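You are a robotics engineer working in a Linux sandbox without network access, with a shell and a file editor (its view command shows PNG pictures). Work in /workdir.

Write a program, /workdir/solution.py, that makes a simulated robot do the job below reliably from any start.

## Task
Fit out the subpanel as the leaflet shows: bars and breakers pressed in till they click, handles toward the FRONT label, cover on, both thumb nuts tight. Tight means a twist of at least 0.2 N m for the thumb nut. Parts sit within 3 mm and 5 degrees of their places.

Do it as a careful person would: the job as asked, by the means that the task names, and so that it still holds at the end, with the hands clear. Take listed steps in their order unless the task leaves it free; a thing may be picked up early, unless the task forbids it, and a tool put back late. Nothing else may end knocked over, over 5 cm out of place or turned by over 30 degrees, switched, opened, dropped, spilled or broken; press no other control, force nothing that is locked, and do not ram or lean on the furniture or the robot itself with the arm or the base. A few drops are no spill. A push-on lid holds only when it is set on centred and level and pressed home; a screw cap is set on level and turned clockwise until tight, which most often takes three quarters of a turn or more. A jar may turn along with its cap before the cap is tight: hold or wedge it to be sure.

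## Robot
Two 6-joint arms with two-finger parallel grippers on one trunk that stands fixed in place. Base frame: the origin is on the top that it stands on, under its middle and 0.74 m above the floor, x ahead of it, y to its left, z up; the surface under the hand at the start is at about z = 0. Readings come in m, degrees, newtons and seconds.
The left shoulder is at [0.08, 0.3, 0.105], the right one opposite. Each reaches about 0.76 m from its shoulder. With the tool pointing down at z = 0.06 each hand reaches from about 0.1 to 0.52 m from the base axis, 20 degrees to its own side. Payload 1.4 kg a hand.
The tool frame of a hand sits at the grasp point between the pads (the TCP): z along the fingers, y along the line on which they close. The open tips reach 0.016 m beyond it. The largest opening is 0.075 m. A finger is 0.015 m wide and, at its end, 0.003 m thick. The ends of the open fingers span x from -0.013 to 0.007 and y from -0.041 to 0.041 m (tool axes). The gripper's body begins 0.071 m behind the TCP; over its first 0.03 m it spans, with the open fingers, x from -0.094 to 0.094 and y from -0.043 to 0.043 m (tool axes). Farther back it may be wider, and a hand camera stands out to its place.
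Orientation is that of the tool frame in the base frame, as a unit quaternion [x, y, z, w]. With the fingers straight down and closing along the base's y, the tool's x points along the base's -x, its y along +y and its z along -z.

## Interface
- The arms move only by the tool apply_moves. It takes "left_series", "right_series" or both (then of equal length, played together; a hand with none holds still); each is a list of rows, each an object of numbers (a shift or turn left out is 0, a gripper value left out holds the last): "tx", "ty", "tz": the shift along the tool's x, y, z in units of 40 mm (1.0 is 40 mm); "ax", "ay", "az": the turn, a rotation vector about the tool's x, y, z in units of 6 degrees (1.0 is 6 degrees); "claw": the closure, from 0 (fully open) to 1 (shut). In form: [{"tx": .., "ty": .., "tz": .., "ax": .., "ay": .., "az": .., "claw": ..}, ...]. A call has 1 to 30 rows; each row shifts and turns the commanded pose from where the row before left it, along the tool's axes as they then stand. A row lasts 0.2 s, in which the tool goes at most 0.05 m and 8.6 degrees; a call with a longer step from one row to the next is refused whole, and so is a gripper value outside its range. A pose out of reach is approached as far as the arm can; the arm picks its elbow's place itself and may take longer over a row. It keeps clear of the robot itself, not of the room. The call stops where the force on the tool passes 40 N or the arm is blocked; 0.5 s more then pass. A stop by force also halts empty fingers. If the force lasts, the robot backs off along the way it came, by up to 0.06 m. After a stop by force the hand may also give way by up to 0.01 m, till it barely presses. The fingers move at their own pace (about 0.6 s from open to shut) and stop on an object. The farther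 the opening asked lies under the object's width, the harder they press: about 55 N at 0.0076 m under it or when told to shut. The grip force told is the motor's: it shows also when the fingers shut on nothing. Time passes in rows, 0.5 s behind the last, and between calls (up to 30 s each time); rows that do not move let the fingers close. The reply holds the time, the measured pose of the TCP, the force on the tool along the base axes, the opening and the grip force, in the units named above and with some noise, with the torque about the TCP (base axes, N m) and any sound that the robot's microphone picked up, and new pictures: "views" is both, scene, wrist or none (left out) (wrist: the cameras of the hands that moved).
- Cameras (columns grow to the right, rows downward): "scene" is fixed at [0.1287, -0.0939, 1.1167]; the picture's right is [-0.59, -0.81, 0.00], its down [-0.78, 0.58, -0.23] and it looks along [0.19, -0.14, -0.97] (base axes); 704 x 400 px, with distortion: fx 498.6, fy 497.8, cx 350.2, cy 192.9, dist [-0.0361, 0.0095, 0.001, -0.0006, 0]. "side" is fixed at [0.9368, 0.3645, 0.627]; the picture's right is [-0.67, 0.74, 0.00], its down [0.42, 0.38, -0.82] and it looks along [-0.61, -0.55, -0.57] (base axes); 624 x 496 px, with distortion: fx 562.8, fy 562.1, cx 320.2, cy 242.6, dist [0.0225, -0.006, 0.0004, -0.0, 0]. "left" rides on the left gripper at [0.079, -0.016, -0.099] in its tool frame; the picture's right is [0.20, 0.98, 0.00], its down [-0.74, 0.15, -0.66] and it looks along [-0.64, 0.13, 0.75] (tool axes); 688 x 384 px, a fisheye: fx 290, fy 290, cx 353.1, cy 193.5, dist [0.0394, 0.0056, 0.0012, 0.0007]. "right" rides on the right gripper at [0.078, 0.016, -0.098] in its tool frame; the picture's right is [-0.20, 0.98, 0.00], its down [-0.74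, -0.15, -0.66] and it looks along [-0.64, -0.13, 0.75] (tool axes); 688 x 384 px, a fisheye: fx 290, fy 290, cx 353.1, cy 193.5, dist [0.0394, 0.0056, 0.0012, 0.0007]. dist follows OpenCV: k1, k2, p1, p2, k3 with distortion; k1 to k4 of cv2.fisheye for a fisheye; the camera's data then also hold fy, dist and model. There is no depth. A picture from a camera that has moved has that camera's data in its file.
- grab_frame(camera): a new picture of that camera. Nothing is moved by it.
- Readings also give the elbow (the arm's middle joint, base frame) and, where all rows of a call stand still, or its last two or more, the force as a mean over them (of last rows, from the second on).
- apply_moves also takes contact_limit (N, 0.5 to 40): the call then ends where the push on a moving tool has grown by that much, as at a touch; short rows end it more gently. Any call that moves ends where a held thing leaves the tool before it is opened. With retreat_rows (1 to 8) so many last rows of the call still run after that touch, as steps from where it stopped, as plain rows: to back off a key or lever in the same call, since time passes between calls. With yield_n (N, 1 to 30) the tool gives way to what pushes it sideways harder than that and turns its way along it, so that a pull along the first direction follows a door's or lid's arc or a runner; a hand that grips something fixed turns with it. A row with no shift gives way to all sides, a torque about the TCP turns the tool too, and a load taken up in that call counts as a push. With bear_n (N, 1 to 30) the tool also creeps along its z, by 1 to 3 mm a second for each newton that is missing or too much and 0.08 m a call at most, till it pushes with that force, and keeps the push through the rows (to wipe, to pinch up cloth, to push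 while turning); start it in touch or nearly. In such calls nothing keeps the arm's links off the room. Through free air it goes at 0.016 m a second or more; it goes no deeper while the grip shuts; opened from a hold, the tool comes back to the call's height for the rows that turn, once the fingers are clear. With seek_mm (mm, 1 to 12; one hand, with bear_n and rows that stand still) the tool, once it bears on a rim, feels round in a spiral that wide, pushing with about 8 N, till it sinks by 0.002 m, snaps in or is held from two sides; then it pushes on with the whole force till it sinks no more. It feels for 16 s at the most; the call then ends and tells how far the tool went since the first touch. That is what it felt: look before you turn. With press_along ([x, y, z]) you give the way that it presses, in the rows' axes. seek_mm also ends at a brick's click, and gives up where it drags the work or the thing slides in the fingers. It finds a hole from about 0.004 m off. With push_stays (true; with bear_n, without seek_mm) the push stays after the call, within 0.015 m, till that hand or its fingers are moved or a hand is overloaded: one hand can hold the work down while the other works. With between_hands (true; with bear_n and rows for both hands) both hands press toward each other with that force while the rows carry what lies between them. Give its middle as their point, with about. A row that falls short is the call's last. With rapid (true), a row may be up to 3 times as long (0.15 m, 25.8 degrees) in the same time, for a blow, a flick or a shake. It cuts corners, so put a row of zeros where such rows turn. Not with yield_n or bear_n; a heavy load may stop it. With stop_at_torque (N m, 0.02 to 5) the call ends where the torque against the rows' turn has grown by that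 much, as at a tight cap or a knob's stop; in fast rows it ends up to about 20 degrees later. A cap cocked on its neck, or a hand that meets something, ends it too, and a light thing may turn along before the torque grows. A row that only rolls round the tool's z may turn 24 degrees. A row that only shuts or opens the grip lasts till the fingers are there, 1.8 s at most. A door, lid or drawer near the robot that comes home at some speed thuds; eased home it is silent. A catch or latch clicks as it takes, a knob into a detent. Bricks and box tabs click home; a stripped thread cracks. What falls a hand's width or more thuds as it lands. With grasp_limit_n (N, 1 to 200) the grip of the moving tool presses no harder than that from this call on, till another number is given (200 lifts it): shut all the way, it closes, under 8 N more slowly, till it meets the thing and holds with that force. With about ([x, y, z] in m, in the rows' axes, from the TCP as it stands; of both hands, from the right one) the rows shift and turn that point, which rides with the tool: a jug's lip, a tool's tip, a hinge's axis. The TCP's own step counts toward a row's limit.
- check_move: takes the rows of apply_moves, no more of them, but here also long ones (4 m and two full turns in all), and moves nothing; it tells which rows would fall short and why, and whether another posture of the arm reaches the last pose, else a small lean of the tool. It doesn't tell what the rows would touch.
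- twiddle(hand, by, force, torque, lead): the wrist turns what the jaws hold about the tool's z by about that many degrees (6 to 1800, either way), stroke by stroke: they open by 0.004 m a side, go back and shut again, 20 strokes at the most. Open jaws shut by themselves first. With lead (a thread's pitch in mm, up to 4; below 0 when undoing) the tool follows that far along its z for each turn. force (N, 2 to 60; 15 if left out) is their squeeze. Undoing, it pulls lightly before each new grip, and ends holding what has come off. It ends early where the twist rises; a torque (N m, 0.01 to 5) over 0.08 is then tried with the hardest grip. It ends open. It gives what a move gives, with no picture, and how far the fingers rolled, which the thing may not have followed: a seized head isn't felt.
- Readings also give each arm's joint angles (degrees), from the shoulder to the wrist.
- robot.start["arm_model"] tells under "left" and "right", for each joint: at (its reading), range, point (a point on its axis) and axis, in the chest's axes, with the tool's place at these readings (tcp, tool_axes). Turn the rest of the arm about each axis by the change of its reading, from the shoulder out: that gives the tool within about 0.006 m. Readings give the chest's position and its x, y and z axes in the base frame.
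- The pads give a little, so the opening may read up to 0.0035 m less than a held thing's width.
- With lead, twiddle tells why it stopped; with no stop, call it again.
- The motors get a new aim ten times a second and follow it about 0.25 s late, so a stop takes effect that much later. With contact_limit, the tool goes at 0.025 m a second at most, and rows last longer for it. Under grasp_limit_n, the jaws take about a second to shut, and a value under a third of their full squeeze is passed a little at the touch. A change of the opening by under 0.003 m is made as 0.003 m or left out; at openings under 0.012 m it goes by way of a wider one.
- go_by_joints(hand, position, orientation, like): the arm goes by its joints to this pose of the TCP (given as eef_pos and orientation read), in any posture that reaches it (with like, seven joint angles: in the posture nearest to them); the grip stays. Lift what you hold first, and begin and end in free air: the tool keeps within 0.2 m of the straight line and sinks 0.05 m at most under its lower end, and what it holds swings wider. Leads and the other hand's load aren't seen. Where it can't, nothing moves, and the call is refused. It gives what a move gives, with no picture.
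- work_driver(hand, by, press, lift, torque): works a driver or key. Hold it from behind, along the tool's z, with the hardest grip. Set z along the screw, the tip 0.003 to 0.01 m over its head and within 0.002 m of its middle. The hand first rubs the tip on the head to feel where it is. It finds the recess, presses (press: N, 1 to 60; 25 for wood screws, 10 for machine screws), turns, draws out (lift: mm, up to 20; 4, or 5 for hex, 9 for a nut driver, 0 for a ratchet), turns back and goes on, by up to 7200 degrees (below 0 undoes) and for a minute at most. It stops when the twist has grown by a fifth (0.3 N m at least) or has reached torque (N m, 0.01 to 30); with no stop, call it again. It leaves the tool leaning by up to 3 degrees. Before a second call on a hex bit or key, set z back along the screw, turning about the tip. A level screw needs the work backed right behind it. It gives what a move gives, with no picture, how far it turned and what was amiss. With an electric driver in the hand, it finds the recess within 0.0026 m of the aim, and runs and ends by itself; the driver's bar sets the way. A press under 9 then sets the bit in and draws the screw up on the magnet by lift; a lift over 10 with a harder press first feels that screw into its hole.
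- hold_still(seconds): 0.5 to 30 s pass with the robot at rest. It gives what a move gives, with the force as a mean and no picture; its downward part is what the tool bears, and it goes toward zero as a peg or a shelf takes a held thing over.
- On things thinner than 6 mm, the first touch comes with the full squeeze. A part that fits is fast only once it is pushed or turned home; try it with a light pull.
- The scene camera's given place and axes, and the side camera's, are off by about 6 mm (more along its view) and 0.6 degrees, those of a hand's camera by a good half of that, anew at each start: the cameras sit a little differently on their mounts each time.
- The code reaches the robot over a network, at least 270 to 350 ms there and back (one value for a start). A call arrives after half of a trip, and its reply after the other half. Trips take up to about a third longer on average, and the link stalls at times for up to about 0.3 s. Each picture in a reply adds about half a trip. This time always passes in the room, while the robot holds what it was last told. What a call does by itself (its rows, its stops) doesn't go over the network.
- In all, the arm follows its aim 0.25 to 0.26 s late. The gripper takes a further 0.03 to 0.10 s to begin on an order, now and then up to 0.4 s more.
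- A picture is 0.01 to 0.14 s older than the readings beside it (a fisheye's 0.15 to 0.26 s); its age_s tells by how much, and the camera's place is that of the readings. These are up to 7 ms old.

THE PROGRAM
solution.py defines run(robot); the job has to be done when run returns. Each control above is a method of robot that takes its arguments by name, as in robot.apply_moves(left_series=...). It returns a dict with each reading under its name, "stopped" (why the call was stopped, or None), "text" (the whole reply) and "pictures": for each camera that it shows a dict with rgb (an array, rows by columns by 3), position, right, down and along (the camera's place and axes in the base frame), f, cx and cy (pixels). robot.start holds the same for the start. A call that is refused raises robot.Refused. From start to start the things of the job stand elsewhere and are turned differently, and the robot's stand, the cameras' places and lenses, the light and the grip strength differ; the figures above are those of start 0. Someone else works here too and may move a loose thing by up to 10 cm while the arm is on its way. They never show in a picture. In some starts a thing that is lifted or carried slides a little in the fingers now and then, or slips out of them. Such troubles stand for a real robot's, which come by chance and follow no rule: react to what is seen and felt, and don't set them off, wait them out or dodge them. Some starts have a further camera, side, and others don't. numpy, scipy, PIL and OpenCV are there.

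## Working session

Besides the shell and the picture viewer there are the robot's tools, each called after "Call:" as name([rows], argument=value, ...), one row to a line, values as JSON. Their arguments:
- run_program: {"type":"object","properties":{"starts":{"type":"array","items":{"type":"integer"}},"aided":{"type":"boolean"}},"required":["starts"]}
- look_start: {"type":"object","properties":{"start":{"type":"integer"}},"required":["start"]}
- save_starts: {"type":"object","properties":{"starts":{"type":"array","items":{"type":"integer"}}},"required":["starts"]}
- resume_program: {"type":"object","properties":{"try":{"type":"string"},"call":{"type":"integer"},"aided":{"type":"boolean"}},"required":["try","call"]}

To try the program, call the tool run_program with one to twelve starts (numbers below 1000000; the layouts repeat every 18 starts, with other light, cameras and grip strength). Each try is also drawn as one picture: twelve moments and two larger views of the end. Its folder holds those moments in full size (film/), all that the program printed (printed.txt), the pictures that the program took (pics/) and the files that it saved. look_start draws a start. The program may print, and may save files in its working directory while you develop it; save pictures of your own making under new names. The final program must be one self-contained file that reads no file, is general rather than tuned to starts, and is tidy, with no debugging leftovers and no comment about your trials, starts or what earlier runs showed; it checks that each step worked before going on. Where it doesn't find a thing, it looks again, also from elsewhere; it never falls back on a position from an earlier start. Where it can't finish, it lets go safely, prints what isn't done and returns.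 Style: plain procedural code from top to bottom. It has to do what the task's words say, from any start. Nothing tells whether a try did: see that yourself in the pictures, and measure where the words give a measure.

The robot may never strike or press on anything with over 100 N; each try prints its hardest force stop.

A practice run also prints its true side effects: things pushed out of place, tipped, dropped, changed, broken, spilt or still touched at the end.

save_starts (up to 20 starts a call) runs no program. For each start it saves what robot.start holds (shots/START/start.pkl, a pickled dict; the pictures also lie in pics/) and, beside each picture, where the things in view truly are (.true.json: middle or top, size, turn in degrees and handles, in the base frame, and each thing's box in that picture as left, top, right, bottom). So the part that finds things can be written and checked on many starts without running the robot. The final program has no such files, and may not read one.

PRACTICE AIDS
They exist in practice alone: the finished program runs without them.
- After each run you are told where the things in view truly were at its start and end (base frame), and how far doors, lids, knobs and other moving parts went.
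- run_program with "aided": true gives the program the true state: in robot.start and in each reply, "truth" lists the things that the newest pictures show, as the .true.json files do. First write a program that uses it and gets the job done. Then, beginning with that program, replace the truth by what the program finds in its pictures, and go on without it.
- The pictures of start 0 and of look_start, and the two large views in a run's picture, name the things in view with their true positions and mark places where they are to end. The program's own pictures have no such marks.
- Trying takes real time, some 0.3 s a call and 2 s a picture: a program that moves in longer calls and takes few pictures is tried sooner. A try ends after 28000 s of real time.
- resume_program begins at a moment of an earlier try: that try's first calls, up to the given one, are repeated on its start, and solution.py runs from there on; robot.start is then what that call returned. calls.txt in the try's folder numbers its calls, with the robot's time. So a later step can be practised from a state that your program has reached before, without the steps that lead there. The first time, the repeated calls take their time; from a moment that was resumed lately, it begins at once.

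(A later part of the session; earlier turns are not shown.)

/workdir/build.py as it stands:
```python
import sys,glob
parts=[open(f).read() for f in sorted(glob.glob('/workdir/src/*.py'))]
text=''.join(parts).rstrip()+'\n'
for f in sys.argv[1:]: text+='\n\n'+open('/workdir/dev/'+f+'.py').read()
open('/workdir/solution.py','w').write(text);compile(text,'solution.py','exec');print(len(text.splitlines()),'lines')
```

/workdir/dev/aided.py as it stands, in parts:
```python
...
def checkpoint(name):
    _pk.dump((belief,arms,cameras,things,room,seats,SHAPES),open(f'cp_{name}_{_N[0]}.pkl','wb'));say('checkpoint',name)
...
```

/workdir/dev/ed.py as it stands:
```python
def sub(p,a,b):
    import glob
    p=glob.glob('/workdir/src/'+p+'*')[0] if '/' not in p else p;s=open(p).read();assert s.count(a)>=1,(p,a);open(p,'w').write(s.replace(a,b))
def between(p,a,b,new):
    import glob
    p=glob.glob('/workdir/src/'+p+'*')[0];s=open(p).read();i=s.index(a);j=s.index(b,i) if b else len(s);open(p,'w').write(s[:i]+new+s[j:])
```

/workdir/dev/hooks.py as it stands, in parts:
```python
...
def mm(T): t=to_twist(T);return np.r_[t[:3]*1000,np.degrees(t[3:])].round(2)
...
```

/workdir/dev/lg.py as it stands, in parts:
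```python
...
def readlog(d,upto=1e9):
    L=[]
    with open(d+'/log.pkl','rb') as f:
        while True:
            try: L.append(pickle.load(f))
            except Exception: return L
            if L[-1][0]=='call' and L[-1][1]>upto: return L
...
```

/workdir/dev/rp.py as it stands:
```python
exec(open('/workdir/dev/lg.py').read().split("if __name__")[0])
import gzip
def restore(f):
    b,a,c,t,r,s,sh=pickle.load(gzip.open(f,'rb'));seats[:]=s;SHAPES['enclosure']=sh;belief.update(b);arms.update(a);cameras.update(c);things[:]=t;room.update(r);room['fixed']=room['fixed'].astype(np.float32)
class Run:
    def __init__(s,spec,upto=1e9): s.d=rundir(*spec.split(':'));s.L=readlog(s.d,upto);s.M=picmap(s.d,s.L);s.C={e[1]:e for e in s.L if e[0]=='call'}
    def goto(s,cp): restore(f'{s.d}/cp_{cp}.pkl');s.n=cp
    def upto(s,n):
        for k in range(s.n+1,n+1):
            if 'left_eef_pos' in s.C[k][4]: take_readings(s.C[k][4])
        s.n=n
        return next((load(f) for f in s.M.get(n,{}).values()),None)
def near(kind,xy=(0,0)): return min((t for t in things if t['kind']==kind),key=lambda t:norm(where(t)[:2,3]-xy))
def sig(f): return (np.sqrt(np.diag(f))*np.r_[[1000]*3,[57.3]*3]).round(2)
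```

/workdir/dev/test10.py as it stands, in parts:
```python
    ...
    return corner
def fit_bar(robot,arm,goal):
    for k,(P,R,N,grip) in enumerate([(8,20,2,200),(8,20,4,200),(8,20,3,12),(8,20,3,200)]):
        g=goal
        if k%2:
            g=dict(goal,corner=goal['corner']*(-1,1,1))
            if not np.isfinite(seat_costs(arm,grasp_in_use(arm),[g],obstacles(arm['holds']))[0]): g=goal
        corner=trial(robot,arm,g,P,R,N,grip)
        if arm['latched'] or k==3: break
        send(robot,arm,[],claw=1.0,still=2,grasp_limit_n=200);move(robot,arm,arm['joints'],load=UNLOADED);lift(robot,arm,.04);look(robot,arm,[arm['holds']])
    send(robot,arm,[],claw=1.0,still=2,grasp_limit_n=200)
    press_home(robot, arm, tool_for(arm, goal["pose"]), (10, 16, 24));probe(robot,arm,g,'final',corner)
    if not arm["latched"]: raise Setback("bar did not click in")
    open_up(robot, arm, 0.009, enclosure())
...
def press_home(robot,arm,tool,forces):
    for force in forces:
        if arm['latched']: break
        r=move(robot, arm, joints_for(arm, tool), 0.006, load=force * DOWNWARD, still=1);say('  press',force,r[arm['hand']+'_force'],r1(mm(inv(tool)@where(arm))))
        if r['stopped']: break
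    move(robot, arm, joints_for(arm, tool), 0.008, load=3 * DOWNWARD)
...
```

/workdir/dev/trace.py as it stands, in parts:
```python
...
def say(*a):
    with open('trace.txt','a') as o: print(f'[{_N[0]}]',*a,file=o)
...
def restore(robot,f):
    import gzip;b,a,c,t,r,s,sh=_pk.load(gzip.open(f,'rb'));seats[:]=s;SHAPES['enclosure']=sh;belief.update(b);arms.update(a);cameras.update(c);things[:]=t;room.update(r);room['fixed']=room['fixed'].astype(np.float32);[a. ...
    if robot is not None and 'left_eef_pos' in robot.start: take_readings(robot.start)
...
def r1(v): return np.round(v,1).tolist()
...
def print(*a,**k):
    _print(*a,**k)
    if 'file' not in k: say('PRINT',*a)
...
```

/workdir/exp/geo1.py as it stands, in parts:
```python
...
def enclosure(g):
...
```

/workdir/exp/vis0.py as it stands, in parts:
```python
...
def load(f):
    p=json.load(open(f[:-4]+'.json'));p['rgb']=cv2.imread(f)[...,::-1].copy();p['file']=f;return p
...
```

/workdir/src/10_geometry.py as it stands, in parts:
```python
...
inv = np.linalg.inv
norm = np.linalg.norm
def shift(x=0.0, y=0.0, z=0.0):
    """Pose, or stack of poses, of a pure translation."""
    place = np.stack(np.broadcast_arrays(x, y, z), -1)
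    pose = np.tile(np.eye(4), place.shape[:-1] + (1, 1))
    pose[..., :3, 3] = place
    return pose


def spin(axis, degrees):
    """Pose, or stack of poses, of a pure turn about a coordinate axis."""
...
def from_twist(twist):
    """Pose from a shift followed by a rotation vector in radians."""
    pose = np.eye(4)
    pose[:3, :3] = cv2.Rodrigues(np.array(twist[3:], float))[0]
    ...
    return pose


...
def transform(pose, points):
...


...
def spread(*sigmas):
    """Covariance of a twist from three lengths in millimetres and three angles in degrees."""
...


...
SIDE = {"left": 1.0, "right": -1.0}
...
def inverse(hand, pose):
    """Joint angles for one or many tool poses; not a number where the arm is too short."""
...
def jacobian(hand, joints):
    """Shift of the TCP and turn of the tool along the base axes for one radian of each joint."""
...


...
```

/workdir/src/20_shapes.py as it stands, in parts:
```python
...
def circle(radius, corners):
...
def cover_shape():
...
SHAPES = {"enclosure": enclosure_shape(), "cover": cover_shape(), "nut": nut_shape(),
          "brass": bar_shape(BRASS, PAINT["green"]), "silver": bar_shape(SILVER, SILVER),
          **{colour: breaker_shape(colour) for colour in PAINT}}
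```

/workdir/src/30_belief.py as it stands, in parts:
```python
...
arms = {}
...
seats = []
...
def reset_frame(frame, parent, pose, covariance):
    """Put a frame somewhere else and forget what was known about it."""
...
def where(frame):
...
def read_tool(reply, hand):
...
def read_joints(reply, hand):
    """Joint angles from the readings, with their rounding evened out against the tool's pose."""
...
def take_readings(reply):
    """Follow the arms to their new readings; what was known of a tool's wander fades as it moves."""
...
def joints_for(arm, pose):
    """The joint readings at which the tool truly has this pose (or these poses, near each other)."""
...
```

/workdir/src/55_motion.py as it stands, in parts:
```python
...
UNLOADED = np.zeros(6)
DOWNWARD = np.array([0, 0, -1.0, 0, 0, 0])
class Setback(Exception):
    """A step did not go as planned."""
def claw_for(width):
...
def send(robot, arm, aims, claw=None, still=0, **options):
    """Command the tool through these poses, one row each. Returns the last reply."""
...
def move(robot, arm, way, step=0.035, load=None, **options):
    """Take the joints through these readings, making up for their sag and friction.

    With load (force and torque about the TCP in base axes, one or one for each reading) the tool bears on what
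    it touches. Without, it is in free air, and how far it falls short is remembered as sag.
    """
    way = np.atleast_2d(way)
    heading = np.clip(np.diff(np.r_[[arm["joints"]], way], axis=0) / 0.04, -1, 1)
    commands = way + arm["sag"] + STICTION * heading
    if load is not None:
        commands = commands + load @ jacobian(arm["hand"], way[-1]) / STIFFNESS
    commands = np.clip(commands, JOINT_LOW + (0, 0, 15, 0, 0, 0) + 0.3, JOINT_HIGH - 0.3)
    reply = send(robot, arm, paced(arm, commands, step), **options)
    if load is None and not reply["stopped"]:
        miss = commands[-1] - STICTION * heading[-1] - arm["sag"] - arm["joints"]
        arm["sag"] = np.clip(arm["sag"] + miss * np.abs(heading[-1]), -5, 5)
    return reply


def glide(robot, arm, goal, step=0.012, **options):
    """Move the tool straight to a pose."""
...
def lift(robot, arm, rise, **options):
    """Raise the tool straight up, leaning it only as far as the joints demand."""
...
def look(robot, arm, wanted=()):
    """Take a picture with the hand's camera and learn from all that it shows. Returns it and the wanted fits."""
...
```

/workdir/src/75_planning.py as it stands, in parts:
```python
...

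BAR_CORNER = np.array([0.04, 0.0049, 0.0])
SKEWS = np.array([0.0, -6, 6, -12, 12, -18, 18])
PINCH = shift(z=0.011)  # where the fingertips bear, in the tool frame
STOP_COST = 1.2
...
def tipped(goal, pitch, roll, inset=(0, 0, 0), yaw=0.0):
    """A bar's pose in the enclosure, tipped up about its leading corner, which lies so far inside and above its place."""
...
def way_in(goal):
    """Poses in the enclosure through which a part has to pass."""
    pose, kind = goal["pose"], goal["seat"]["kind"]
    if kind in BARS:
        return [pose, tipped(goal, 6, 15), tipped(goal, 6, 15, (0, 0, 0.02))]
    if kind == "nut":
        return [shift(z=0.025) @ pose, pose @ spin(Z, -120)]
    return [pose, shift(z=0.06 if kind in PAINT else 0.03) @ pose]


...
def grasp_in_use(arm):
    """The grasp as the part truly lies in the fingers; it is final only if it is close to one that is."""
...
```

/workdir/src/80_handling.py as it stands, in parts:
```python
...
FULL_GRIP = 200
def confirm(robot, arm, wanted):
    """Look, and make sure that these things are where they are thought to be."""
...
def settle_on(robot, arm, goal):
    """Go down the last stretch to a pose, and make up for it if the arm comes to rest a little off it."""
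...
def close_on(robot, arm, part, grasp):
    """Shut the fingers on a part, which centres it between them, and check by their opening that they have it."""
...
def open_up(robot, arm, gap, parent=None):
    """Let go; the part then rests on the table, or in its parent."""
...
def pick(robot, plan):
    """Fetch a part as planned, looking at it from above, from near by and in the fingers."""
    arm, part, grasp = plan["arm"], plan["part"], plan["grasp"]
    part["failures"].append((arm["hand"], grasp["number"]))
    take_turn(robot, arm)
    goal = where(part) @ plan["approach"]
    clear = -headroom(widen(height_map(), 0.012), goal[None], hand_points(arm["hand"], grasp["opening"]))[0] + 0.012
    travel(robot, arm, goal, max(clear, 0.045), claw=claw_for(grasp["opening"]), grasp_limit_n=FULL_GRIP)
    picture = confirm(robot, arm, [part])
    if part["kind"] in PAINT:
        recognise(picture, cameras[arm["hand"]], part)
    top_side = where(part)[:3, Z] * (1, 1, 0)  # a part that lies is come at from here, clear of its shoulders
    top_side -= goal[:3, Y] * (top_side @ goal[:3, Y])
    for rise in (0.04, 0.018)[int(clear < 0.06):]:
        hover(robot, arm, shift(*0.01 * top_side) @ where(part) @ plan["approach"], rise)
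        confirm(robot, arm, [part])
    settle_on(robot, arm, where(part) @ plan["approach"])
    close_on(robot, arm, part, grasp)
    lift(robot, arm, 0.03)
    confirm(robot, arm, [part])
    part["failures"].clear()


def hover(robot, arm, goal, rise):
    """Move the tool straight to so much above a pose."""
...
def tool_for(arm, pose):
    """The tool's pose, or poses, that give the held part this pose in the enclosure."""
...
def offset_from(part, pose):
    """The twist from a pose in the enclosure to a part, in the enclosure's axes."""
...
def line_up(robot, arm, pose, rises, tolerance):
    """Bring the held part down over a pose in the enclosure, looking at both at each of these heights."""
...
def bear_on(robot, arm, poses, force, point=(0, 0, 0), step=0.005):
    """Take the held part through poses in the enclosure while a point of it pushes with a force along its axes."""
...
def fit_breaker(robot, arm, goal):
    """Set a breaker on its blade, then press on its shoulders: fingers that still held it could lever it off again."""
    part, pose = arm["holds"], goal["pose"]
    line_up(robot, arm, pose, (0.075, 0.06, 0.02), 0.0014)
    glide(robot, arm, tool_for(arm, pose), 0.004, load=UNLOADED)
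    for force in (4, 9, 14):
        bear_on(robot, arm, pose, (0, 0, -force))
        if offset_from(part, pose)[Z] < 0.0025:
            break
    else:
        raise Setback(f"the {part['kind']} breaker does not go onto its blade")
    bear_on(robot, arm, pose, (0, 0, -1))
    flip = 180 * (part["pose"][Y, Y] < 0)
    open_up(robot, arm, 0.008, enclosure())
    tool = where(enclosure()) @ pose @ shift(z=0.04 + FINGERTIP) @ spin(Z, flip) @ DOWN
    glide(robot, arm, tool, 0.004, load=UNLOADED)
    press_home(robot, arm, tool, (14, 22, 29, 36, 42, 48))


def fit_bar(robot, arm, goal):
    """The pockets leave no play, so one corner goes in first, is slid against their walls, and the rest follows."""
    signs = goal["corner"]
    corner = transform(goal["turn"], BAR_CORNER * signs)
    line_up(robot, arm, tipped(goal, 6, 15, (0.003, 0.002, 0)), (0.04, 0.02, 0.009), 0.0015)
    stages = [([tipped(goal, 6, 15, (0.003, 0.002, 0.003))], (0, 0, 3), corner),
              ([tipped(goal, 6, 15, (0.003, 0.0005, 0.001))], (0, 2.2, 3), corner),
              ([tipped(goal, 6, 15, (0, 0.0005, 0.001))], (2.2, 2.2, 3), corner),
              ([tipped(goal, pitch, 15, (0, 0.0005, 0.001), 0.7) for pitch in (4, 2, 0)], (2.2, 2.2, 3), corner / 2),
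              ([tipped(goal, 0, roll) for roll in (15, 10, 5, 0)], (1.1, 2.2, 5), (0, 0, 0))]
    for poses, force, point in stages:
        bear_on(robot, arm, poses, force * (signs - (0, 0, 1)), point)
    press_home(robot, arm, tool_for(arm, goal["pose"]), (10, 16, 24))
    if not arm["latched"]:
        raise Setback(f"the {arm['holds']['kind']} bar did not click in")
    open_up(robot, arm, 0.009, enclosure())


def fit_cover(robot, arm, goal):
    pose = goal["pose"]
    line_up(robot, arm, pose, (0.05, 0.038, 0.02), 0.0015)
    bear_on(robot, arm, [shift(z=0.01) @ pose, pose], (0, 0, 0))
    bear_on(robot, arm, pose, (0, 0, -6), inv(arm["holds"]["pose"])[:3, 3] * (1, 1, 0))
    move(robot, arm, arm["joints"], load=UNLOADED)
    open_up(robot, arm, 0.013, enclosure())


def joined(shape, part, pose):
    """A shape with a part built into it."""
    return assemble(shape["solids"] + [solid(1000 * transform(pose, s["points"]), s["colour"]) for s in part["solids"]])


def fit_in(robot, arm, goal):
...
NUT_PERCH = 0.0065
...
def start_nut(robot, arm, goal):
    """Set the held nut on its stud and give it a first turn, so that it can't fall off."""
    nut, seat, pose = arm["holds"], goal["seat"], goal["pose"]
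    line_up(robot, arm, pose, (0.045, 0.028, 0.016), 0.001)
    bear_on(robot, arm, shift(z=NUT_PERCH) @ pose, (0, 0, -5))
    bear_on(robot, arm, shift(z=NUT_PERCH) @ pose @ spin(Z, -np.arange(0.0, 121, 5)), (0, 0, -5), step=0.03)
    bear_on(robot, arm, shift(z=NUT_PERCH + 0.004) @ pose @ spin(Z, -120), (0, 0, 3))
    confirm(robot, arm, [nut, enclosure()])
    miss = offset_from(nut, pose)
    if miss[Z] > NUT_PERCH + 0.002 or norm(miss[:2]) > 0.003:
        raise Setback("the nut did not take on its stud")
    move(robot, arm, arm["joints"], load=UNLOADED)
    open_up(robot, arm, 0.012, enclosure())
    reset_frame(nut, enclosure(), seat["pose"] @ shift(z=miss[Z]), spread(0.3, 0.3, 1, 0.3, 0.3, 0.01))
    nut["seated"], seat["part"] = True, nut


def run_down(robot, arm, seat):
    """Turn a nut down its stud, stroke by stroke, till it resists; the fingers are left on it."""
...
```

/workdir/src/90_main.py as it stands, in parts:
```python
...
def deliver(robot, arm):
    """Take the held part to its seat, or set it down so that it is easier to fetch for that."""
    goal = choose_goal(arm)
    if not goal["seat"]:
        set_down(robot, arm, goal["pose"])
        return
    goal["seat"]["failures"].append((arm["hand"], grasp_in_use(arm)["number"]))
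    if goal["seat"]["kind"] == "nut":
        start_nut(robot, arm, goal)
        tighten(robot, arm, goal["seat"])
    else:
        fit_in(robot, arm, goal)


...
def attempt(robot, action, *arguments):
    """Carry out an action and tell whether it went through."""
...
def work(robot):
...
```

View /workdir/runs/024_start27/film/11_2090s.png

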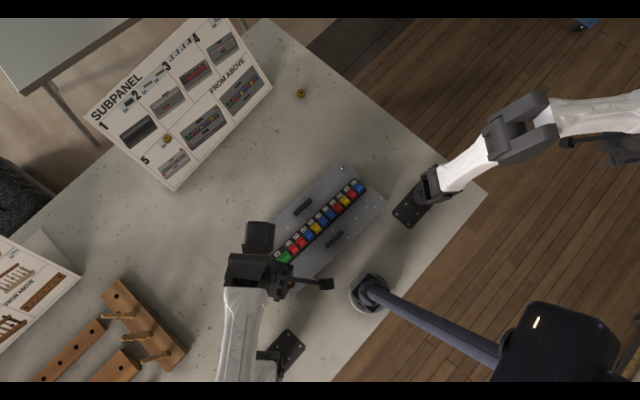

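```bash
cd /workdir && cat > exp/miss.py <<'E'
exec(open('/workdir/dev/rp.py').read())
rows=[]
for d in sorted(glob.glob('runs/02[2-9]_*'))+sorted(glob.glob('runs/03*')):
    L=readlog(d)
    if not L or L[0][0]!='start': continue
    aim={h:read_tool(L[0][1],h) for h in SIDE};ok={h:True for h in SIDE}
    for e in L:
        if e[0]!='call' or 'left_eef_pos' not in e[4]: continue
        k,r=e[3],e[4]
        if e[2]=='go_by_joints':
            h=k['hand'];aim[h]=shift(*k['position']);aim[h][:3,:3]=Rotation.from_quat(k['orientation']).as_matrix();ok[h]=True;continue
        for h in SIDE:
            S=k.get(h+'_series')
            if not S: continue
            for x in S: aim[h]=aim[h]@from_twist(np.r_[np.array([x['tx'],x['ty'],x['tz']])*.04,np.radians(6*np.array([x['ax'],x['ay'],x['az']]))])
            if r['stopped'] or 'out of reach' in r['text']: ok[h]=False;aim[h]=read_tool(r,h);continue
            if ok[h] and len(S)>=7: rows.append((d[5:],e[1],h,len(S),inverse(h,aim[h]),read_joints(r,h),aim[h][2,3]))
C=np.array([r[4] for r in rows]);M=C-np.array([r[5] for r in rows]);print(len(rows),np.nanstd(M,0))
for r,m in zip(rows,M):
    if np.abs(m).max()>2.2 and (r[6]>.06): print(*r[:4],r[4].round(0),m.round(1),round(r[6],3))
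for lo in (80,82,84,85,86,87):
    k=(C[:,3]>lo)&(C[:,3]<=lo+(2 if lo<84 else 1));print(lo,k.sum(),np.nanmedian(M[k,3]).round(2),np.nanmax(M[k,3]).round(1))
E
OMP_NUM_THREADS=1 python exp/miss.py | tail -60
```

```text
1525 [0.323 1.103 1.032 1.489 1.36  0.434]
022_start0 4 left 30 [-11.  30.  46.  81.  -1.   0.] [-0.1  2.1 -3.4  1.8 -0.  -0.1] 0.214
022_start0 213 right 27 [ 46.  47.  44.  83.  -4. -40.] [-0.1  2.  -2.6  1.5  0.1 -0.1] 0.097
022_start0 249 right 8 [ 53.  47.  31.  87. -10. -38.] [ 0.1 -0.1 -2.4  0.5 -0.7  0.1] 0.162
023_start19 107 right 8 [-46.  52.  24.  82.  -7.  33.] [-0.2 -2.4  4.3 -0.7 -0.1 -0. ] 0.146
023_start19 118 right 7 [18. 38. 42. 75. -0. -1.] [ 0.3 -1.   2.5 -1.1  0.2  0.1] 0.183
023_start19 124 right 18 [-10.  38.  52.  75.  -1.  -2.] [ 0.  -2.4  2.5 -1.6 -0.1 -0.2] 0.13
023_start19 721 left 30 [  4.  36.  42.  81. -39.  60.] [-0.6 -0.8  4.1 -2.4  0.   0.1] 0.208
023_start19 722 left 16 [-37.  47.  56.  67. -50.  79.] [-0.6 -0.9  2.4 -1.6  0.1 -0.3] 0.073
023_start19 729 left 9 [-37.  50.  38.  84. -51.  79.] [-0.6 -0.8  4.2 -2.5 -0.  -0.5] 0.126
023_start19 739 left 30 [-32.  50.  66.  60. -51. -95.] [-0.3  0.5  2.4 -2.3 -1.7 -0.7] 0.078
023_start21 114 right 30 [ 11.  41.  39.  84. -40. -73.] [ 0.1  1.9 -2.6  1.3 -0.3 -0.4] 0.23
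023_start21 247 right 30 [ 4. 43. 34. 78. -2. -1.] [ 0.3  2.2 -3.2  1.5 -0.2 -0. ] 0.174
023_start21 459 left 25 [130.  11.  77.  66.  -0.  -0.] [ 0.7 -1.7  2.2 -0.8  0.1  0.1] 0.199
023_start21 495 right 9 [ 60.  23.  86.  69.  -2. -27.] [ 0.8  4.8  1.  -6.2  3.7  0.3] 0.086
023_start23 748 left 30 [-24.  20.  63.  84.  -0.  -3.] [ 0.1 -0.6  2.3 -0.8  0.4  0.1] 0.198
023_start24 56 left 21 [-80.  43.  35.  74.  -4. -55.] [ 0.2  1.9 -3.5  1.9 -0.2 -0. ] 0.186
023_start24 184 right 18 [17. 43. 32. 76. -1.  3.] [ 0.  -0.7  2.3 -1.4 -0.1 -0.4] 0.188
023_start24 229 right 7 [ 36.  48.  36.  79.  -1. -53.] [ 0.2 -0.3  2.3 -1.   0.1 -0.2] 0.132
023_start24 235 left 30 [ -3.  31.  51.  70.  -3. -34.] [ 0.   2.  -3.1  1.1  0.  -0.4] 0.199
023_start24 297 left 27 [18. 40. 44. 81.  0. -1.] [-0.2  2.2 -2.9  1.3  0.2 -0.6] 0.151
024_start21 464 right 30 [  4.  31.  51.  84.  -3. -86.] [-0.   1.8 -2.8  1.5  0.  -0.5] 0.19
024_start21 592 right 7 [ 58.   6. 116.  41. -14. -31.] [-0.1 -0.3  0.9  2.8  1.3  0.7] 0.06
024_start23 341 right 17 [-29.  48.  48.  71. -17.  41.] [-0.1 -2.2  2.7 -1.5 -0.4 -0.2] 0.074
024_start23 852 right 29 [ 43.  40.  57.  82.   2. -53.] [ 0.1 -0.3  2.3 -1.1 -0.2 -0.3] 0.099
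024_start24 867 right 12 [ 49.  -5. 117.  64.  -1. -38.] [-0.   1.5  2.5 -2.8  0.  -0.1] 0.088
024_start24 892 right 8 [ 40. -11. 127.  59.   1. -47.] [ 0.3  0.9  2.3 -5.9  3.5 -0.2] 0.067
024_start24 937 right 11 [ 44. -10. 121.  65.  -1. -41.] [ 0.2  1.3  2.8 -3.  -0.1  0.1] 0.092
024_start24 963 right 11 [-24. -20. 129.  69.  -1.  69.] [-0.   1.5  2.7 -3.1 -0.  -0.2] 0.087
024_start27 611 right 25 [75. 56. 27. 76. -5. 14.] [-0.1  2.1 -4.3  1.4 -0.3  0.1] 0.097
024_start27 662 left 26 [-82.  61.  29.  53.  31. -43.] [ 0.1 -2.4  3.9 -2.8  0.5 -0.2] 0.087
024_start27 916 left 23 [ -1.  57.  33.  86.  -2. -62.] [ 0.2 -0.1  0.8  7.4 -0.2 -0.3] 0.066
024_start27 923 left 10 [ -1.  42.  45.  88.  -3. -61.] [ 0.2 -1.3  0.3  4.7 -0.5  0.2] 0.137
80 67 -0.11 1.8
82 91 0.1 1.5
84 47 0.15 1.5
85 36 0.23 7.4
86 17 0.53 1.1
87 3 1.68 4.7
```

```bash
cd /workdir && python - <<'E'
exec(open('/workdir/dev/ed.py').read())
sub('55_','''        arm["sag"] = np.clip(arm["sag"] + miss * np.abs(heading[-1]), -5, 5)''','''        arm["sag"] = np.clip(arm["sag"] + miss * np.abs(heading[-1]) * (np.abs(miss).max() < 5), -5, 5)''')
sub('75_','''BAR_CORNER = np.array([0.04, 0.0049, 0.0])
''','''BAR_CORNER = np.array([0.04, 0.0049, 0.0])
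BAR_PITCH, BAR_ROLL = 7, 20
''')
sub('75_','''        return [pose, tipped(goal, 6, 15), tipped(goal, 6, 15, (0, 0, 0.02))]''','''        return [pose, *(tipped(goal, BAR_PITCH, BAR_ROLL, (0.003, 0.003, rise)) for rise in (0, 0.02))]''')
sub('80_','''    for rise in (0.04, 0.018)[int(clear < 0.06):]:
        hover(robot, arm, shift(*0.01 * top_side) @ where(part) @ plan["approach"], rise)
        confirm(robot, arm, [part])
    settle_on(robot, arm, where(part) @ plan["approach"])
    close_on(robot, arm, part, grasp)
    lift(robot, arm, 0.03)
    confirm(robot, arm, [part])
    part["failures"].clear()
''','''    for rise in (0.04, 0.018, 0.018, 0.018)[int(clear < 0.06):]:
        hover(robot, arm, shift(*0.01 * top_side) @ where(part) @ plan["approach"], rise)
        confirm(robot, arm, [part])
        if rise < 0.02 and norm((where(arm) - where(part) @ plan["approach"])[:2, 3] - 0.01 * top_side[:2]) < 0.005:
            break
    settle_on(robot, arm, where(part) @ plan["approach"])
    close_on(robot, arm, part, grasp)
    lift(robot, arm, 0.03)
    look(robot, arm, [part])
    part["failures"].clear()
''')
between('80_','def fit_bar(','def joined(','''def fit_bar(robot, arm, goal):
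    """The pockets leave no play, so one corner goes in first, is slid against their walls, and the rest follows."""
    pitch, roll, corner = BAR_PITCH, BAR_ROLL, transform(goal["turn"], BAR_CORNER * goal["corner"])
    line_up(robot, arm, tipped(goal, pitch, roll, (0.0035, 0.003, 0)), (0.04, 0.02, 0.009), 0.0015)
    glide(robot, arm, tool_for(arm, tipped(goal, pitch, roll, (0.0035, 0.003, 0.0015))), 0.004, load=UNLOADED)
    stages = [([tipped(goal, pitch, roll, (0, 0.003, 0.002))], (4, 0, 1), corner),
              ([tipped(goal, pitch, roll, (0, 0.001, 0.001))], (2, 2.5, 3), corner),
              ([tipped(goal, pitch * k / 3, roll, (0, 0.001, 0.001)) for k in (2, 1, 0)], (3, 2, 3), corner / 2),
              ([tipped(goal, 0, roll * k / 3) for k in (3, 2, 1, 0)], (1, 1.5, 6), (0, 0, 0))]
    for poses, force, point in stages:
        bear_on(robot, arm, poses, force * (goal["corner"] - (0, 0, 1)), point)
    press_home(robot, arm, tool_for(arm, goal["pose"]), (10, 16, 24))
    if not arm["latched"]:
        raise Setback(f"the {arm['holds']['kind']} bar did not click in")
    open_up(robot, arm, 0.009, enclosure())


def fit_cover(robot, arm, goal):
    """Lower the cover over the studs and the breakers' noses, rocking it a little so that it doesn't jam."""
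    part, pose = arm["holds"], goal["aside"] @ goal["pose"]
    line_up(robot, arm, pose, (0.05, 0.036, 0.02), 0.001)
    glide(robot, arm, tool_for(arm, shift(z=0.008) @ pose), 0.004, load=UNLOADED)
    rocking = [shift(z=0.004) @ pose @ spin(X, a) @ spin(Y, b / 2) @ spin(Z, (a + b) / 3) for a, b in circle(2, 6)]
    bear_on(robot, arm, [*rocking, *rocking, goal["pose"]], (0, 0, -3))
    if offset_from(part, goal["pose"])[Z] > 0.006:
        raise Setback("the cover does not go over its studs")
    move(robot, arm, arm["joints"], load=UNLOADED)
    open_up(robot, arm, 0.013, enclosure())
    reset_frame(part, enclosure(), goal["pose"], spread(1, 1, 1, 0.5, 0.3, 0.3))


''')
sub('90_','''    goal["seat"]["failures"].append((arm["hand"], grasp_in_use(arm)["number"]))
''','''    tries = len(goal["seat"]["failures"])
    goal["aside"] = shift(*circle(0.001 * (tries > 1), 7)[3 * tries % 7])  # in case the camera keeps erring one way
    goal["seat"]["failures"].append((arm["hand"], grasp_in_use(arm)["number"]))
''')
sub('80_','''    line_up(robot, arm, pose, (0.075, 0.06, 0.02), 0.0014)
    glide(robot, arm, tool_for(arm, pose), 0.004, load=UNLOADED)''','''    line_up(robot, arm, goal["aside"] @ pose, (0.075, 0.06, 0.02), 0.0014)
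    glide(robot, arm, tool_for(arm, goal["aside"] @ pose), 0.004, load=UNLOADED)''')
sub('80_','''    nut, seat, pose = arm["holds"], goal["seat"], goal["pose"]
''','''    nut, seat, pose = arm["holds"], goal["seat"], goal["aside"] @ goal["pose"]
''')
E
cat > dev/resume.py <<'E'
restore(robot,open('/workdir/dev/resume.txt').read().strip())
SHAPES['cover']=cover_shape()
for t in things:
    if t['kind']=='cover': t['shape']=SHAPES['cover']
work(robot)
for arm in arms.values(): attempt(robot,park,arm)
E
echo /workdir/runs/024_start27/cp_824.pkl > dev/resume.txt
cat >> dev/trace.py <<'E'
_move=move
def move(robot,arm,way,step=.035,load=None,**k):
    r=_move(robot,arm,way,step,load,**k)
    if 'stop_at_torque' in k or (load is not None and np.ndim(load)==1 and load[5] and not load[:5].any()): say('  twist',None if load is None else r1(load[5]*10),'j6',r1(arm['joints'][5]),r[arm['hand']+'_wrist_torque'],r[arm['hand']+'_force'],'w',arm['width'],[r1(mm(s['part']['pose'])[:3]) for s in seats if s['kind']=='nut' and s['part'] and not s['done']])
    return r
E
python build.py hooks trace && sed -n 820,826p runs/024_start27/calls.txt | cut -c1-150
```

```text
2215 lines
820 1859.4 s apply_moves
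821 1861.7 s apply_moves
822 1863.3 s apply_moves
823 1865.5 s apply_moves
824 1866.6 s apply_moves
825 1871.1 s apply_moves
826 1872.1 s apply_moves
```

Call:
resume_program(try="024_start27", call=824)

```text
start 27: the program ran to its end; ended at 2662 s after 306 calls; force stops 0; side effects: none; picture: runs/025_start27/film.png
truly, at the start (base frame, m): subpanel enclosure middle [0.21, -0.038, 0.033], turned -93.0 degrees; panel cover middle [0.437, -0.055, 0.01], turned -100.0 degrees; brass ground bar middle [0.477, 0.21, 0.008], turned -90.0 degrees; silver neutral bar middle [0.463, -0.305, 0.008], turned -84.0 degrees; green double breaker middle [0.392, -0.288, 0.033], turned -95.0 degrees; red twenty amp breaker middle [0.177, 0.169, 0.033], turned -90.0 degrees; red twenty amp breaker middle [0.253, -0.249, 0.033], turned -89.0 degrees; blue fifteen amp breaker middle [0.275, 0.178, 0.033], turned -93.0 degrees; yellow twenty five amp breaker middle [0.382, 0.176, 0.033], turned -89.0 degrees; blue fifteen amp breaker middle [0.263, -0.302, 0.033], turned -94.0 degrees; blue fifteen amp breaker middle [0.203, 0.289, 0.012], turned 107.0 degrees; red twenty amp breaker middle [0.353, 0.22, 0.033], turned -91.0 degrees; yellow twenty five amp breaker middle [0.29, -0.375, 0.012], turned 140.0 degrees; red twenty amp breaker middle [0.341, 0.309, 0.033], turned -121.0 degrees; blue fifteen amp breaker middle [0.403, -0.399, 0.033], turned -91.0 degrees; thumb nut middle [0.537, 0.244, 0.008], turned -118.0 degrees
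truly, at the end (base frame, m): subpanel enclosure middle [0.21, -0.038, 0.033], turned -93.0 degrees; panel cover middle [0.209, -0.039, 0.062], turned -93.0 degrees; brass ground bar middle [0.15, -0.005, 0.038], turned -93.0 degrees; silver neutral bar middle [0.27, -0.072, 0.038], turned -93.0 degrees; green double breaker middle [0.217, 0.088, 0.043], turned -93.0 degrees; red twenty amp breaker middle [0.213, 0.025, 0.043], turned -93.0 degrees; red twenty amp breaker middle [0.206, -0.102, 0.043], turned -93.0 degrees; blue fifteen amp breaker middle [0.212, 0.0, 0.043], turned -93.0 degrees; yellow twenty five amp breaker middle [0.21, -0.026, 0.043], turned -93.0 degrees; blue fifteen amp breaker middle [0.208, -0.076, 0.043], turned -94.0 degrees; blue fifteen amp breaker middle [0.202, -0.178, 0.043], turned -94.0 degrees; red twenty amp breaker middle [0.215, 0.05, 0.043], turned -93.0 degrees; yellow twenty five amp breaker middle [0.205, -0.127, 0.043], turned -93.0 degrees; red twenty amp breaker middle [0.203, -0.152, 0.043], turned -93.0 degrees; blue fifteen amp breaker middle [0.209, -0.051, 0.043], turned -93.0 degrees; thumb nut middle [0.265, -0.192, 0.063], turned -22.0 degrees
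Setback: the nut did not take on its stud
Setback: the nut did not take on its stud
Setback: no part that is due is found within reach
```

```bash
cd /workdir && python dev/tv.py 25:27 0-400 "look nut" | cut -c1-130 | head -150
```

```text
[0] == cover st0 [428 -51] right g2/0 cost 0.1 real 1395 cpu 2 t 1867
[2] look cov 0.79/1.0/1005
[4] look cov 0.79/0.8/1062
[5] down [1.8 -1 -0.5 -0.3 0.3 0.1]
[6] width 0.0117
[8] look cov 0.41/0.9/966 BAD
[8] goal 13 in hand [-1.9 0 0.4 0 -0.3 0.0]
[10] look cov 0.66/1.5/907 enc 0.82/1.3/3194
[12] look cov 0.62/0.6/948 enc 0.83/1.2/3004
[12] off [-0.5 -3.7 -2.6 -1.4 0.5 -0.2]
[15] look cov 0.65/0.6/914 enc 0.87/0.9/2967
[15] off [1.3 0.4 0 0 -0.6 0.1]
[18] look cov 0.67/0.3/917 enc 0.87/0.5/2985
[18] off [0.2 0.2 0.2 0.2 0 0.1]
[20] look cov 0.67/0.4/942 enc 0.84/0.9/3268
[20] off [2.2 -1.3 0.9 0.2 -0.2 0]
[23] look cov 0.65/0.4/944 enc 0.85/1.1/3122
[23] off [-1 -0.3 0.8 0.1 0.1 0.2]
[26] look cov 0.65/0.5/942 enc 0.85/0.8/2895
[26] off [0.4 0.7 -0.4 0 -0.1 -0.2]
[28] bear [0 0 -3] F [1.2 1.8 1.2] off [-0.2 1 -0.2 0.1 -0.2 -0.1]
[28] off [0.2 -1 -0.2 -0.1 0.2 -0.1]
[32] look cov 0.76/1.0/803 enc 0.85/1.1/3180
[32] off [0.8 -0.2 -0.4 -0.1 0.1 -0.1]
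[32] == nut st0 [528 249] left g40/0 cost 0.4 real 1472 cpu 10 t 1933
[40] down [0.2 -0.3 0.3 -0.1 0 -0.2]
[41] width 0.0243
[43] goal 14 in hand [0.3 -0.3 0.1 -1.3 -1 0]
[47] off [-0.3 -2.6 1.2 -0.2 0.4 -0.5]
[50] off [-0.8 0 -0.3 -0.3 0.2 0.1]
[52] off [-0.7 1 0.6 0 0.1 0.3]
[55] off [-0.4 0.3 0.8 -0.1 0.1 0.4]
[56] bear [0 0 -5] F [1 1.8 12.7] off [-3.2 2.5 3.7 0.7 0.4 -0.1]
[57] bear [0 0 -5] F [1.6 -2 8.1] off [-2.8 2.8 4 1.3 0.9 0.2]
[58] bear [0 0 3] F [0.6 0.9 -1.7] off [0.5 0.5 1.9 0.2 0.1 0.0]
[59] off [0 -0.7 12.5 0.1 0.4 -120.0]
[59] PRINT Setback: the nut did not take on its stud
[59] == draw back
[62] goal 14 in hand [0.3 -0.5 0.2 -2 -1.1 -0.4]
[66] off [-1 -0.2 0.1 -0.5 0.4 0.5]
[69] off [-1.4 0.4 -1.2 -0.2 0.5 0.3]
[72] off [0.5 -2 -0.6 -0.3 0.2 0.1]
[75] off [-1.3 0.9 -0.1 -0.1 0.5 0.0]
[77] off [-1 0.3 1 -0.1 0.2 0.3]
[80] off [-0.2 -0.7 -0.3 -0.4 0.4 0]
[81] bear [0 0 -5] F [0.5 0 7.1] off [-3.4 2.3 4 0.5 0.3 -0.2]
[82] bear [0 0 -5] F [1 -0.8 6.5] off [-4.6 2.4 4.1 1 1.1 0.4]
[83] bear [0 0 3] F [0.8 1.5 -0.8] off [-2.3 0.9 2.6 0.3 0.4 -0.2]
[84] off [-1.3 2.7 13.3 0.3 0.6 -120.2]
[84] PRINT Setback: the nut did not take on its stud
[84] == draw back
[87] goal table st0 [380 50] in hand [0.3 -0.5 0.2 -2.1 -1.1 -0.6]
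[95] == nut st0 [379 52] right g81/0 cost 0.3 real 1650 cpu 23 t 2077
[104] down [-0.3 -0.8 1.7 0 -0.6 -0.1]
[105] width 0.0242
[107] goal 15 in hand [-0.6 0 1.1 0.9 -0.2 0.0]
[111] off [1.1 0 -0.4 -0.2 -0.4 0.0]
[114] off [1.2 -1.2 0 -0.1 -0.1 0.1]
[117] off [1 -1 0.2 -0.3 -0.1 0.0]
[119] off [0.8 -0.4 0.1 -0.3 -0.1 0.1]
[120] bear [0 0 -5] F [1.4 -0.4 6.5] off [0 -1 -1.1 0.2 0.1 0.0]
[121] bear [0 0 -5] F [1.4 2.1 4.5] off [0.6 -2 -1.7 -1 -0.4 0.7]
[122] bear [0 0 3] F [-0.5 2.4 -11.7] off [0.3 -1.8 -5.1 -0.8 -0.3 0.0]
[123] off [0.7 0.6 4.8 0.9 -0.1 -120.0]
[125] == tighten
[129] twist 0 j6 84.9 [02 0 0.07] [0.7 -0.8 2.0] w 0.0252 [[149.8 64 60.4]]
[135] twist 0 j6 88.8 [07 0.09 0.04] [2.2 0.8 1.2] w 0.0252 [[149.7 64 60.0]]
[142] twist 0 j6 89 [01 02 0.04] [1.6 0.3 2.9] w 0.0252 [[149.7 64 59.4]]
[149] twist 0 j6 88.8 [0.06 -0.1 0.06] [1.1 1.1 0.0] w 0.0248 [[149.6 63.9 58.7]]
[156] twist 0 j6 89.2 [01 07 0.04] [1 0.1 -0.1] w 0.0247 [[149.6 63.9 58.2]]
[163] twist 0 j6 89.1 [-0.12 04 0.02] [-0.1 0.3 0.3] w 0.0248 [[149.6 63.9 57.7]]
[170] twist 0 j6 88.6 [06 0.15 0.02] [1.8 0.6 1.9] w 0.0246 [[149.6 63.9 57.1]]
[177] twist 0 j6 88.8 [0.02 08 0.06] [0.1 -0.4 0.3] w 0.025 [[149.7 64 56.6]]
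[184] twist 0 j6 88.3 [01 -0.12 0.05] [1.5 1.8 0.5] w 0.0247 [[149.7 63.9 56.0]]
[190] >> stopped in row 27 (right hand): the torque grew by the amount asked; the commanded pose is now the measured one
[190] twist 0 j6 57.6 [07 0.1 05] [-0.3 0.8 -0.6] w 0.0247 [[149.7 63.9 55.4]]
[192] twist -1.5 j6 57.6 [0.04 04 03] [-2.4 0.1 2.0] w 0.0242 [[149.7 63.9 55.4]]
[193] twist -2.2 j6 57.7 [0.05 -0.14 02] [-1.9 -0.3 0.7] w 0.0242 [[149.7 63.9 55.4]]
[194] twist -2.9 j6 57.7 [01 -0.1 0.03] [-2.6 0.4 0.4] w 0.0242 [[149.7 63.9 55.4]]
[195] twist -3.6 j6 57.7 [0.07 -0.14 0.09] [-2.2 0.4 -0.5] w 0.0242 [[149.7 63.9 55.4]]
[196] twist -4.3 j6 57.8 [0.1 -0.16 0.1] [-2.9 0.1 0.4] w 0.0242 [[149.7 63.9 55.4]]
[197] twist -5 j6 58.1 [0.11 -0.11 0.19] [-2.2 -0.9 -0.1] w 0.0242 [[149.7 63.9 55.4]]
[198] twist -5.7 j6 58.3 [0.14 -0.17 0.19] [-1.8 -0.3 1.2] w 0.0242 [[149.7 63.9 55.4]]
[199] twist -6.4 j6 58.8 [0.25 -0.3 0.15] [-2 -1.1 0.9] w 0.0242 [[149.7 63.9 55.4]]
[200] twist -7.1 j6 59.7 [0.31 -0.3 0.22] [-3.2 -1.8 0.9] w 0.0242 [[149.7 63.9 55.4]]
[201] twist -7.8 j6 60.7 [0.35 -0.29 0.22] [-2.8 -2.5 0.0] w 0.0244 [[149.7 63.9 55.4]]
[202] twist -8.5 j6 62.1 [0.35 -0.26 0.28] [-3.3 -3 0.4] w 0.0244 [[149.7 63.9 55.4]]
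[203] twist -9.2 j6 63.3 [0.33 -0.43 0.23] [-3.4 -1.5 0.0] w 0.0244 [[149.7 63.9 55.4]]
[212] == tighten
[216] >> stopped in row 3 (right hand): the torque grew by the amount asked; the commanded pose is now the measured one
[216] twist 0 j6 -88 [-0.1 0.06 0.0] [0.3 2.2 0.0] w 0.0254 [[149.8 64 54.9]]
[218] twist -1.5 j6 -88 [01 0.17 0.06] [2.6 0.8 2.7] w 0.0248 [[149.8 64 54.9]]
[219] twist -2.2 j6 -88 [0.08 03 0.05] [1.9 -0.4 1.2] w 0.0248 [[149.8 64 54.9]]
[220] twist -2.9 j6 -87.9 [0.03 0.02 0.12] [1.9 0.1 1.7] w 0.0248 [[149.8 64 54.9]]
[221] twist -3.6 j6 -87.7 [0.03 0.14 0.19] [1.3 -0.2 1.6] w 0.0248 [[149.8 64 54.9]]
[222] twist -4.3 j6 -87.3 [02 0.19 0.24] [3.1 -0.6 -0.2] w 0.0248 [[149.8 64 54.9]]
[223] twist -5 j6 -86.7 [-0.1 0.22 0.2] [2 0 1.3] w 0.0248 [[149.8 64 54.9]]
[224] twist -5.7 j6 -85.9 [-0.1 0.12 0.24] [2 0.4 1.6] w 0.0248 [[149.8 64 54.9]]
[225] twist -6.4 j6 -84.9 [-0.21 0.31 0.22] [1.7 -0.1 0.0] w 0.0248 [[149.8 64 54.9]]
[226] twist -7.1 j6 -83.8 [-0.19 0.28 0.3] [1.1 1.2 -0.4] w 0.0248 [[149.8 64 54.9]]
[227] twist -7.8 j6 -82 [-0.23 0.33 0.26] [2.1 0.1 -0.4] w 0.025 [[149.8 64 54.9]]
[228] twist -8.5 j6 -80 [-0.26 0.34 0.24] [2 1.2 1.4] w 0.025 [[149.8 64 54.9]]
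[229] twist -9.2 j6 -77.4 [-0.24 0.4 0.25] [2 0.3 -0.9] w 0.025 [[149.8 64 54.9]]
[238] == tighten
[242] >> stopped in row 3 (right hand): the torque grew by the amount asked; the commanded pose is now the measured one
[242] twist 0 j6 -93.3 [0.03 08 09] [0.6 0.3 0.8] w 0.0247 [[149.9 64.1 55.1]]
[244] twist -1.5 j6 -93.2 [0.12 -0.13 0.1] [1.1 -0.4 1.1] w 0.0242 [[149.9 64.1 55.1]]
[245] twist -2.2 j6 -93.1 [0.21 -0.16 0.15] [1.1 -0.7 2.0] w 0.0242 [[149.9 64.1 55.1]]
[246] twist -2.9 j6 -93 [0 0.08 0.13] [1.1 1 1.8] w 0.0242 [[149.9 64.1 55.1]]
[247] twist -3.6 j6 -92.6 [03 0.26 0.27] [1.7 0 0.1] w 0.0242 [[149.9 64.1 55.1]]
[248] twist -4.3 j6 -92.3 [04 0.21 0.21] [1.9 0.5 2.2] w 0.0242 [[149.9 64.1 55.1]]
[249] twist -5 j6 -91.7 [-0.14 0.29 0.23] [1.1 0.5 0.6] w 0.0242 [[149.9 64.1 55.1]]
[250] twist -5.7 j6 -90.9 [09 0.25 0.31] [2 0.3 0.9] w 0.0242 [[149.9 64.1 55.1]]
[251] twist -6.4 j6 -89.9 [-0.21 0.32 0.29] [1 0.5 0.5] w 0.0242 [[149.9 64.1 55.1]]
[252] twist -7.1 j6 -88.9 [-0.25 0.27 0.3] [0.7 0.4 -0.2] w 0.0242 [[149.9 64.1 55.1]]
[253] twist -7.8 j6 -87.7 [-0.24 0.29 0.34] [0.9 -0.1 -0.7] w 0.0244 [[149.9 64.1 55.1]]
[254] twist -8.5 j6 -86.2 [-0.23 0.29 0.4] [2.2 0.1 0.2] w 0.0244 [[149.9 64.1 55.1]]
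[257] PRINT Setback: no part that is due is found within reach
[257] == draw back
[260] == survey ['nut']
[264] inspect [ 510. -290.] 0
[266] found nut nut 0 0 [ 515 -294] su 0.92 sc 0.89
[268] surveyed missing [] real 2263
[268] == nut st0 [ 514 -294] right g60/0 cost 1.3 real 2263 cpu 42 t 2548
[275] down [0.8 -0.1 0.5 0.2 0.2 0.0]
[276] width 0.0246
[278] goal 14 in hand [-1.4 -0.2 -0.7 0.2 -1.1 -0.1]
[282] off [-0.1 0.2 4.8 0.6 0.8 0.1]
[284] off [0.3 -0.4 -2.4 0 -0.4 0.0]
[285] bear [0 0 -5] F [-0.7 1.1 5.8] off [0.4 0.6 -0.3 0.2 0.1 -0.1]
[286] bear [0 0 -5] F [0 3.4 5.4] off [0 1 -2.2 0.3 -0.2 0.3]
[287] bear [0 0 3] F [-1.7 -4.4 -9.2] off [0.8 0.1 -4.6 -0.2 -0.4 0.1]
[288] off [-0.8 1.4 5 0.6 0 -119.9]
[290] == tighten
[294] twist 0 j6 -20.1 [0.05 0.12 0.07] [0.3 -7.1 0.5] w 0.025 [[-149.9 -64.2 60.4]]
[299] twist 0 j6 87.3 [09 0.02 0.02] [0.8 2.6 1.3] w 0.0254 [[-150 -64.3 59.9]]
[304] twist 0 j6 87.4 [0.01 01 0.06] [-0.1 2.3 2.2] w 0.0254 [[-150 -64.3 59.6]]
[306] CAP
[306] END real 2404 cpu 47 t 2662
```

```bash
cd /workdir && wc -l runs/025_start27/calls.txt; head -3 runs/025_start27/calls.txt; ls runs/025_start27 | tr '\n' ' '; grep -h -B1 -A3 -i "twiddle" runs/014_start0/printed.txt runs/015_start0/printed.txt runs/014_start0/trace.txt 2>/dev/null | cut -c1-400 | head -30; python - <<'E'
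exec(open('/workdir/dev/rp.py').read())
for d in glob.glob('runs/01[3-5]_*'):
    for e in readlog(d):
        if e[0]=='call' and e[2]=='twiddle': print(d,e[1],e[3],e[4]['t'],[l for l in e[4]['text'].splitlines() if l.split(':')[0] not in e[4]])
R=Run('25:27')
for c in (189,191,203,217,229,243,254): print(c,R.C[c][3].get('grasp_limit_n'),R.C[c][4]['right_finger_force'],R.C[c][4]['right_width'])
E
```

```text
1130 runs/025_start27/calls.txt
1 1.2 s go_by_joints
2 7.7 s apply_moves
3 8.8 s go_by_joints
calls.txt cp_0.pkl cp_107.pkl cp_125.pkl cp_212.pkl cp_238.pkl cp_257.pkl cp_260.pkl cp_268.pkl cp_278.pkl cp_290.pkl cp_306.pkl cp_32.pkl cp_43.pkl cp_59.pkl cp_62.pkl cp_8.pkl cp_84.pkl cp_87.pkl cp_95.pkl film film.png log.pkl pics printed.txt solution.py trace.txt runs/014_start0 21 {'hand': 'right', 'by': 1800, 'force': 15, 'torque': 0.3, 'lead': 1.0} 212.9 []
runs/014_start0 22 {'hand': 'right', 'by': 1800, 'force': 15, 'torque': 0.3, 'lead': 1.0} 277.9 []
runs/014_start0 23 {'hand': 'right', 'by': 1800, 'force': 15, 'torque': 0.3, 'lead': 1.0} 342.1 []
189 12 14.7 0.0247
191 40 36.6 0.0242
203 None 34.7 0.0246
217 40 36.3 0.0248
229 None 37.4 0.025
243 40 36.5 0.0242
254 None 37.6 0.0244
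```

```bash
cd /workdir && python - <<'E'
exec(open('/workdir/dev/ed.py').read())
sub('80_','''    bear_on(robot, arm, shift(z=NUT_PERCH) @ pose, (0, 0, -5))
''','''    glide(robot, arm, tool_for(arm, shift(z=NUT_PERCH - 0.001) @ pose), 0.004, load=UNLOADED)
    bear_on(robot, arm, shift(z=NUT_PERCH) @ pose, (0, 0, -4))
''')
E
cat > dev/test11.py <<'E'
_CAP[0]=9000
def tyaw(robot,arm):
    r=send(robot,arm,[],still=2,views='wrist');h=arm['hand'];T=[t for t in r.get('truth',[]) if 'nut' in t['name'] or 'encl' in t['name']]
    w=np.r_[r[h+'_force'],r[h+'_wrist_torque']]
    return f"j6 {arm['joints'][5]:.1f} defl {(inverse(h,arm['aim'])-arm['joints']-arm['sag']).round(1)} T {r[h+'_wrist_torque']} F {r[h+'_force']} t6 {(w@jacobian(h,arm['joints']))[5]:.2f} w {arm['width']} g {r[h+'_finger_force']} "+str([(t['name'][:3],t['yaw'],t['centre'][2]) for t in T])
def tw(robot,arm,**k):
    r=robot.twiddle(hand=arm['hand'],**k);take_readings(r);arm.update(aim=read_tool(r,arm['hand']),adrift=True)
    say('TW',k,{a:b for a,b in r.items() if not a.startswith(('left_','right_','chest','text','pictures','truth'))});say(tyaw(robot,arm))
def ramp(robot,arm,seat,n):
    send(robot, arm, [], claw=1.0, still=2, grasp_limit_n=200);say('R0',tyaw(robot,arm))
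    axis=where(seat['part']);start=where(arm)
    for k in range(1,n):
        move(robot,arm,joints_for(arm,axis@spin(Z,-3*k)@inv(axis)@start),.01,load=2*DOWNWARD);say('R',3*k,tyaw(robot,arm))
    move(robot, arm, arm["joints"], load=UNLOADED);say('R end',tyaw(robot,arm))
def tighten(robot, arm, seat):
    run_down(robot, arm, seat);checkpoint('');say('SNUG')
    if seat is seats[14]:
        ramp(robot,arm,seat,10);tw(robot,arm,by=60,torque=.3,lead=1.0);tw(robot,arm,by=60,torque=.6,lead=1.0)
    else:
        tw(robot,arm,by=360,torque=.3,lead=1.0);tw(robot,arm,by=360,torque=.3,lead=1.0);ramp(robot,arm,seat,8)
    seat['done']=True
    send(robot, arm, [], claw=claw_for(0.04), still=2, grasp_limit_n=FULL_GRIP)
    lift(robot, arm, 0.03)
E
echo /workdir/runs/025_start27/cp_43.pkl > dev/resume.txt; python build.py hooks trace test11; sed -n 866,868p runs/025_start27/calls.txt
```

```text
2241 lines
866 1961.8 s apply_moves
867 1962.9 s apply_moves
868 1967.4 s apply_moves
```

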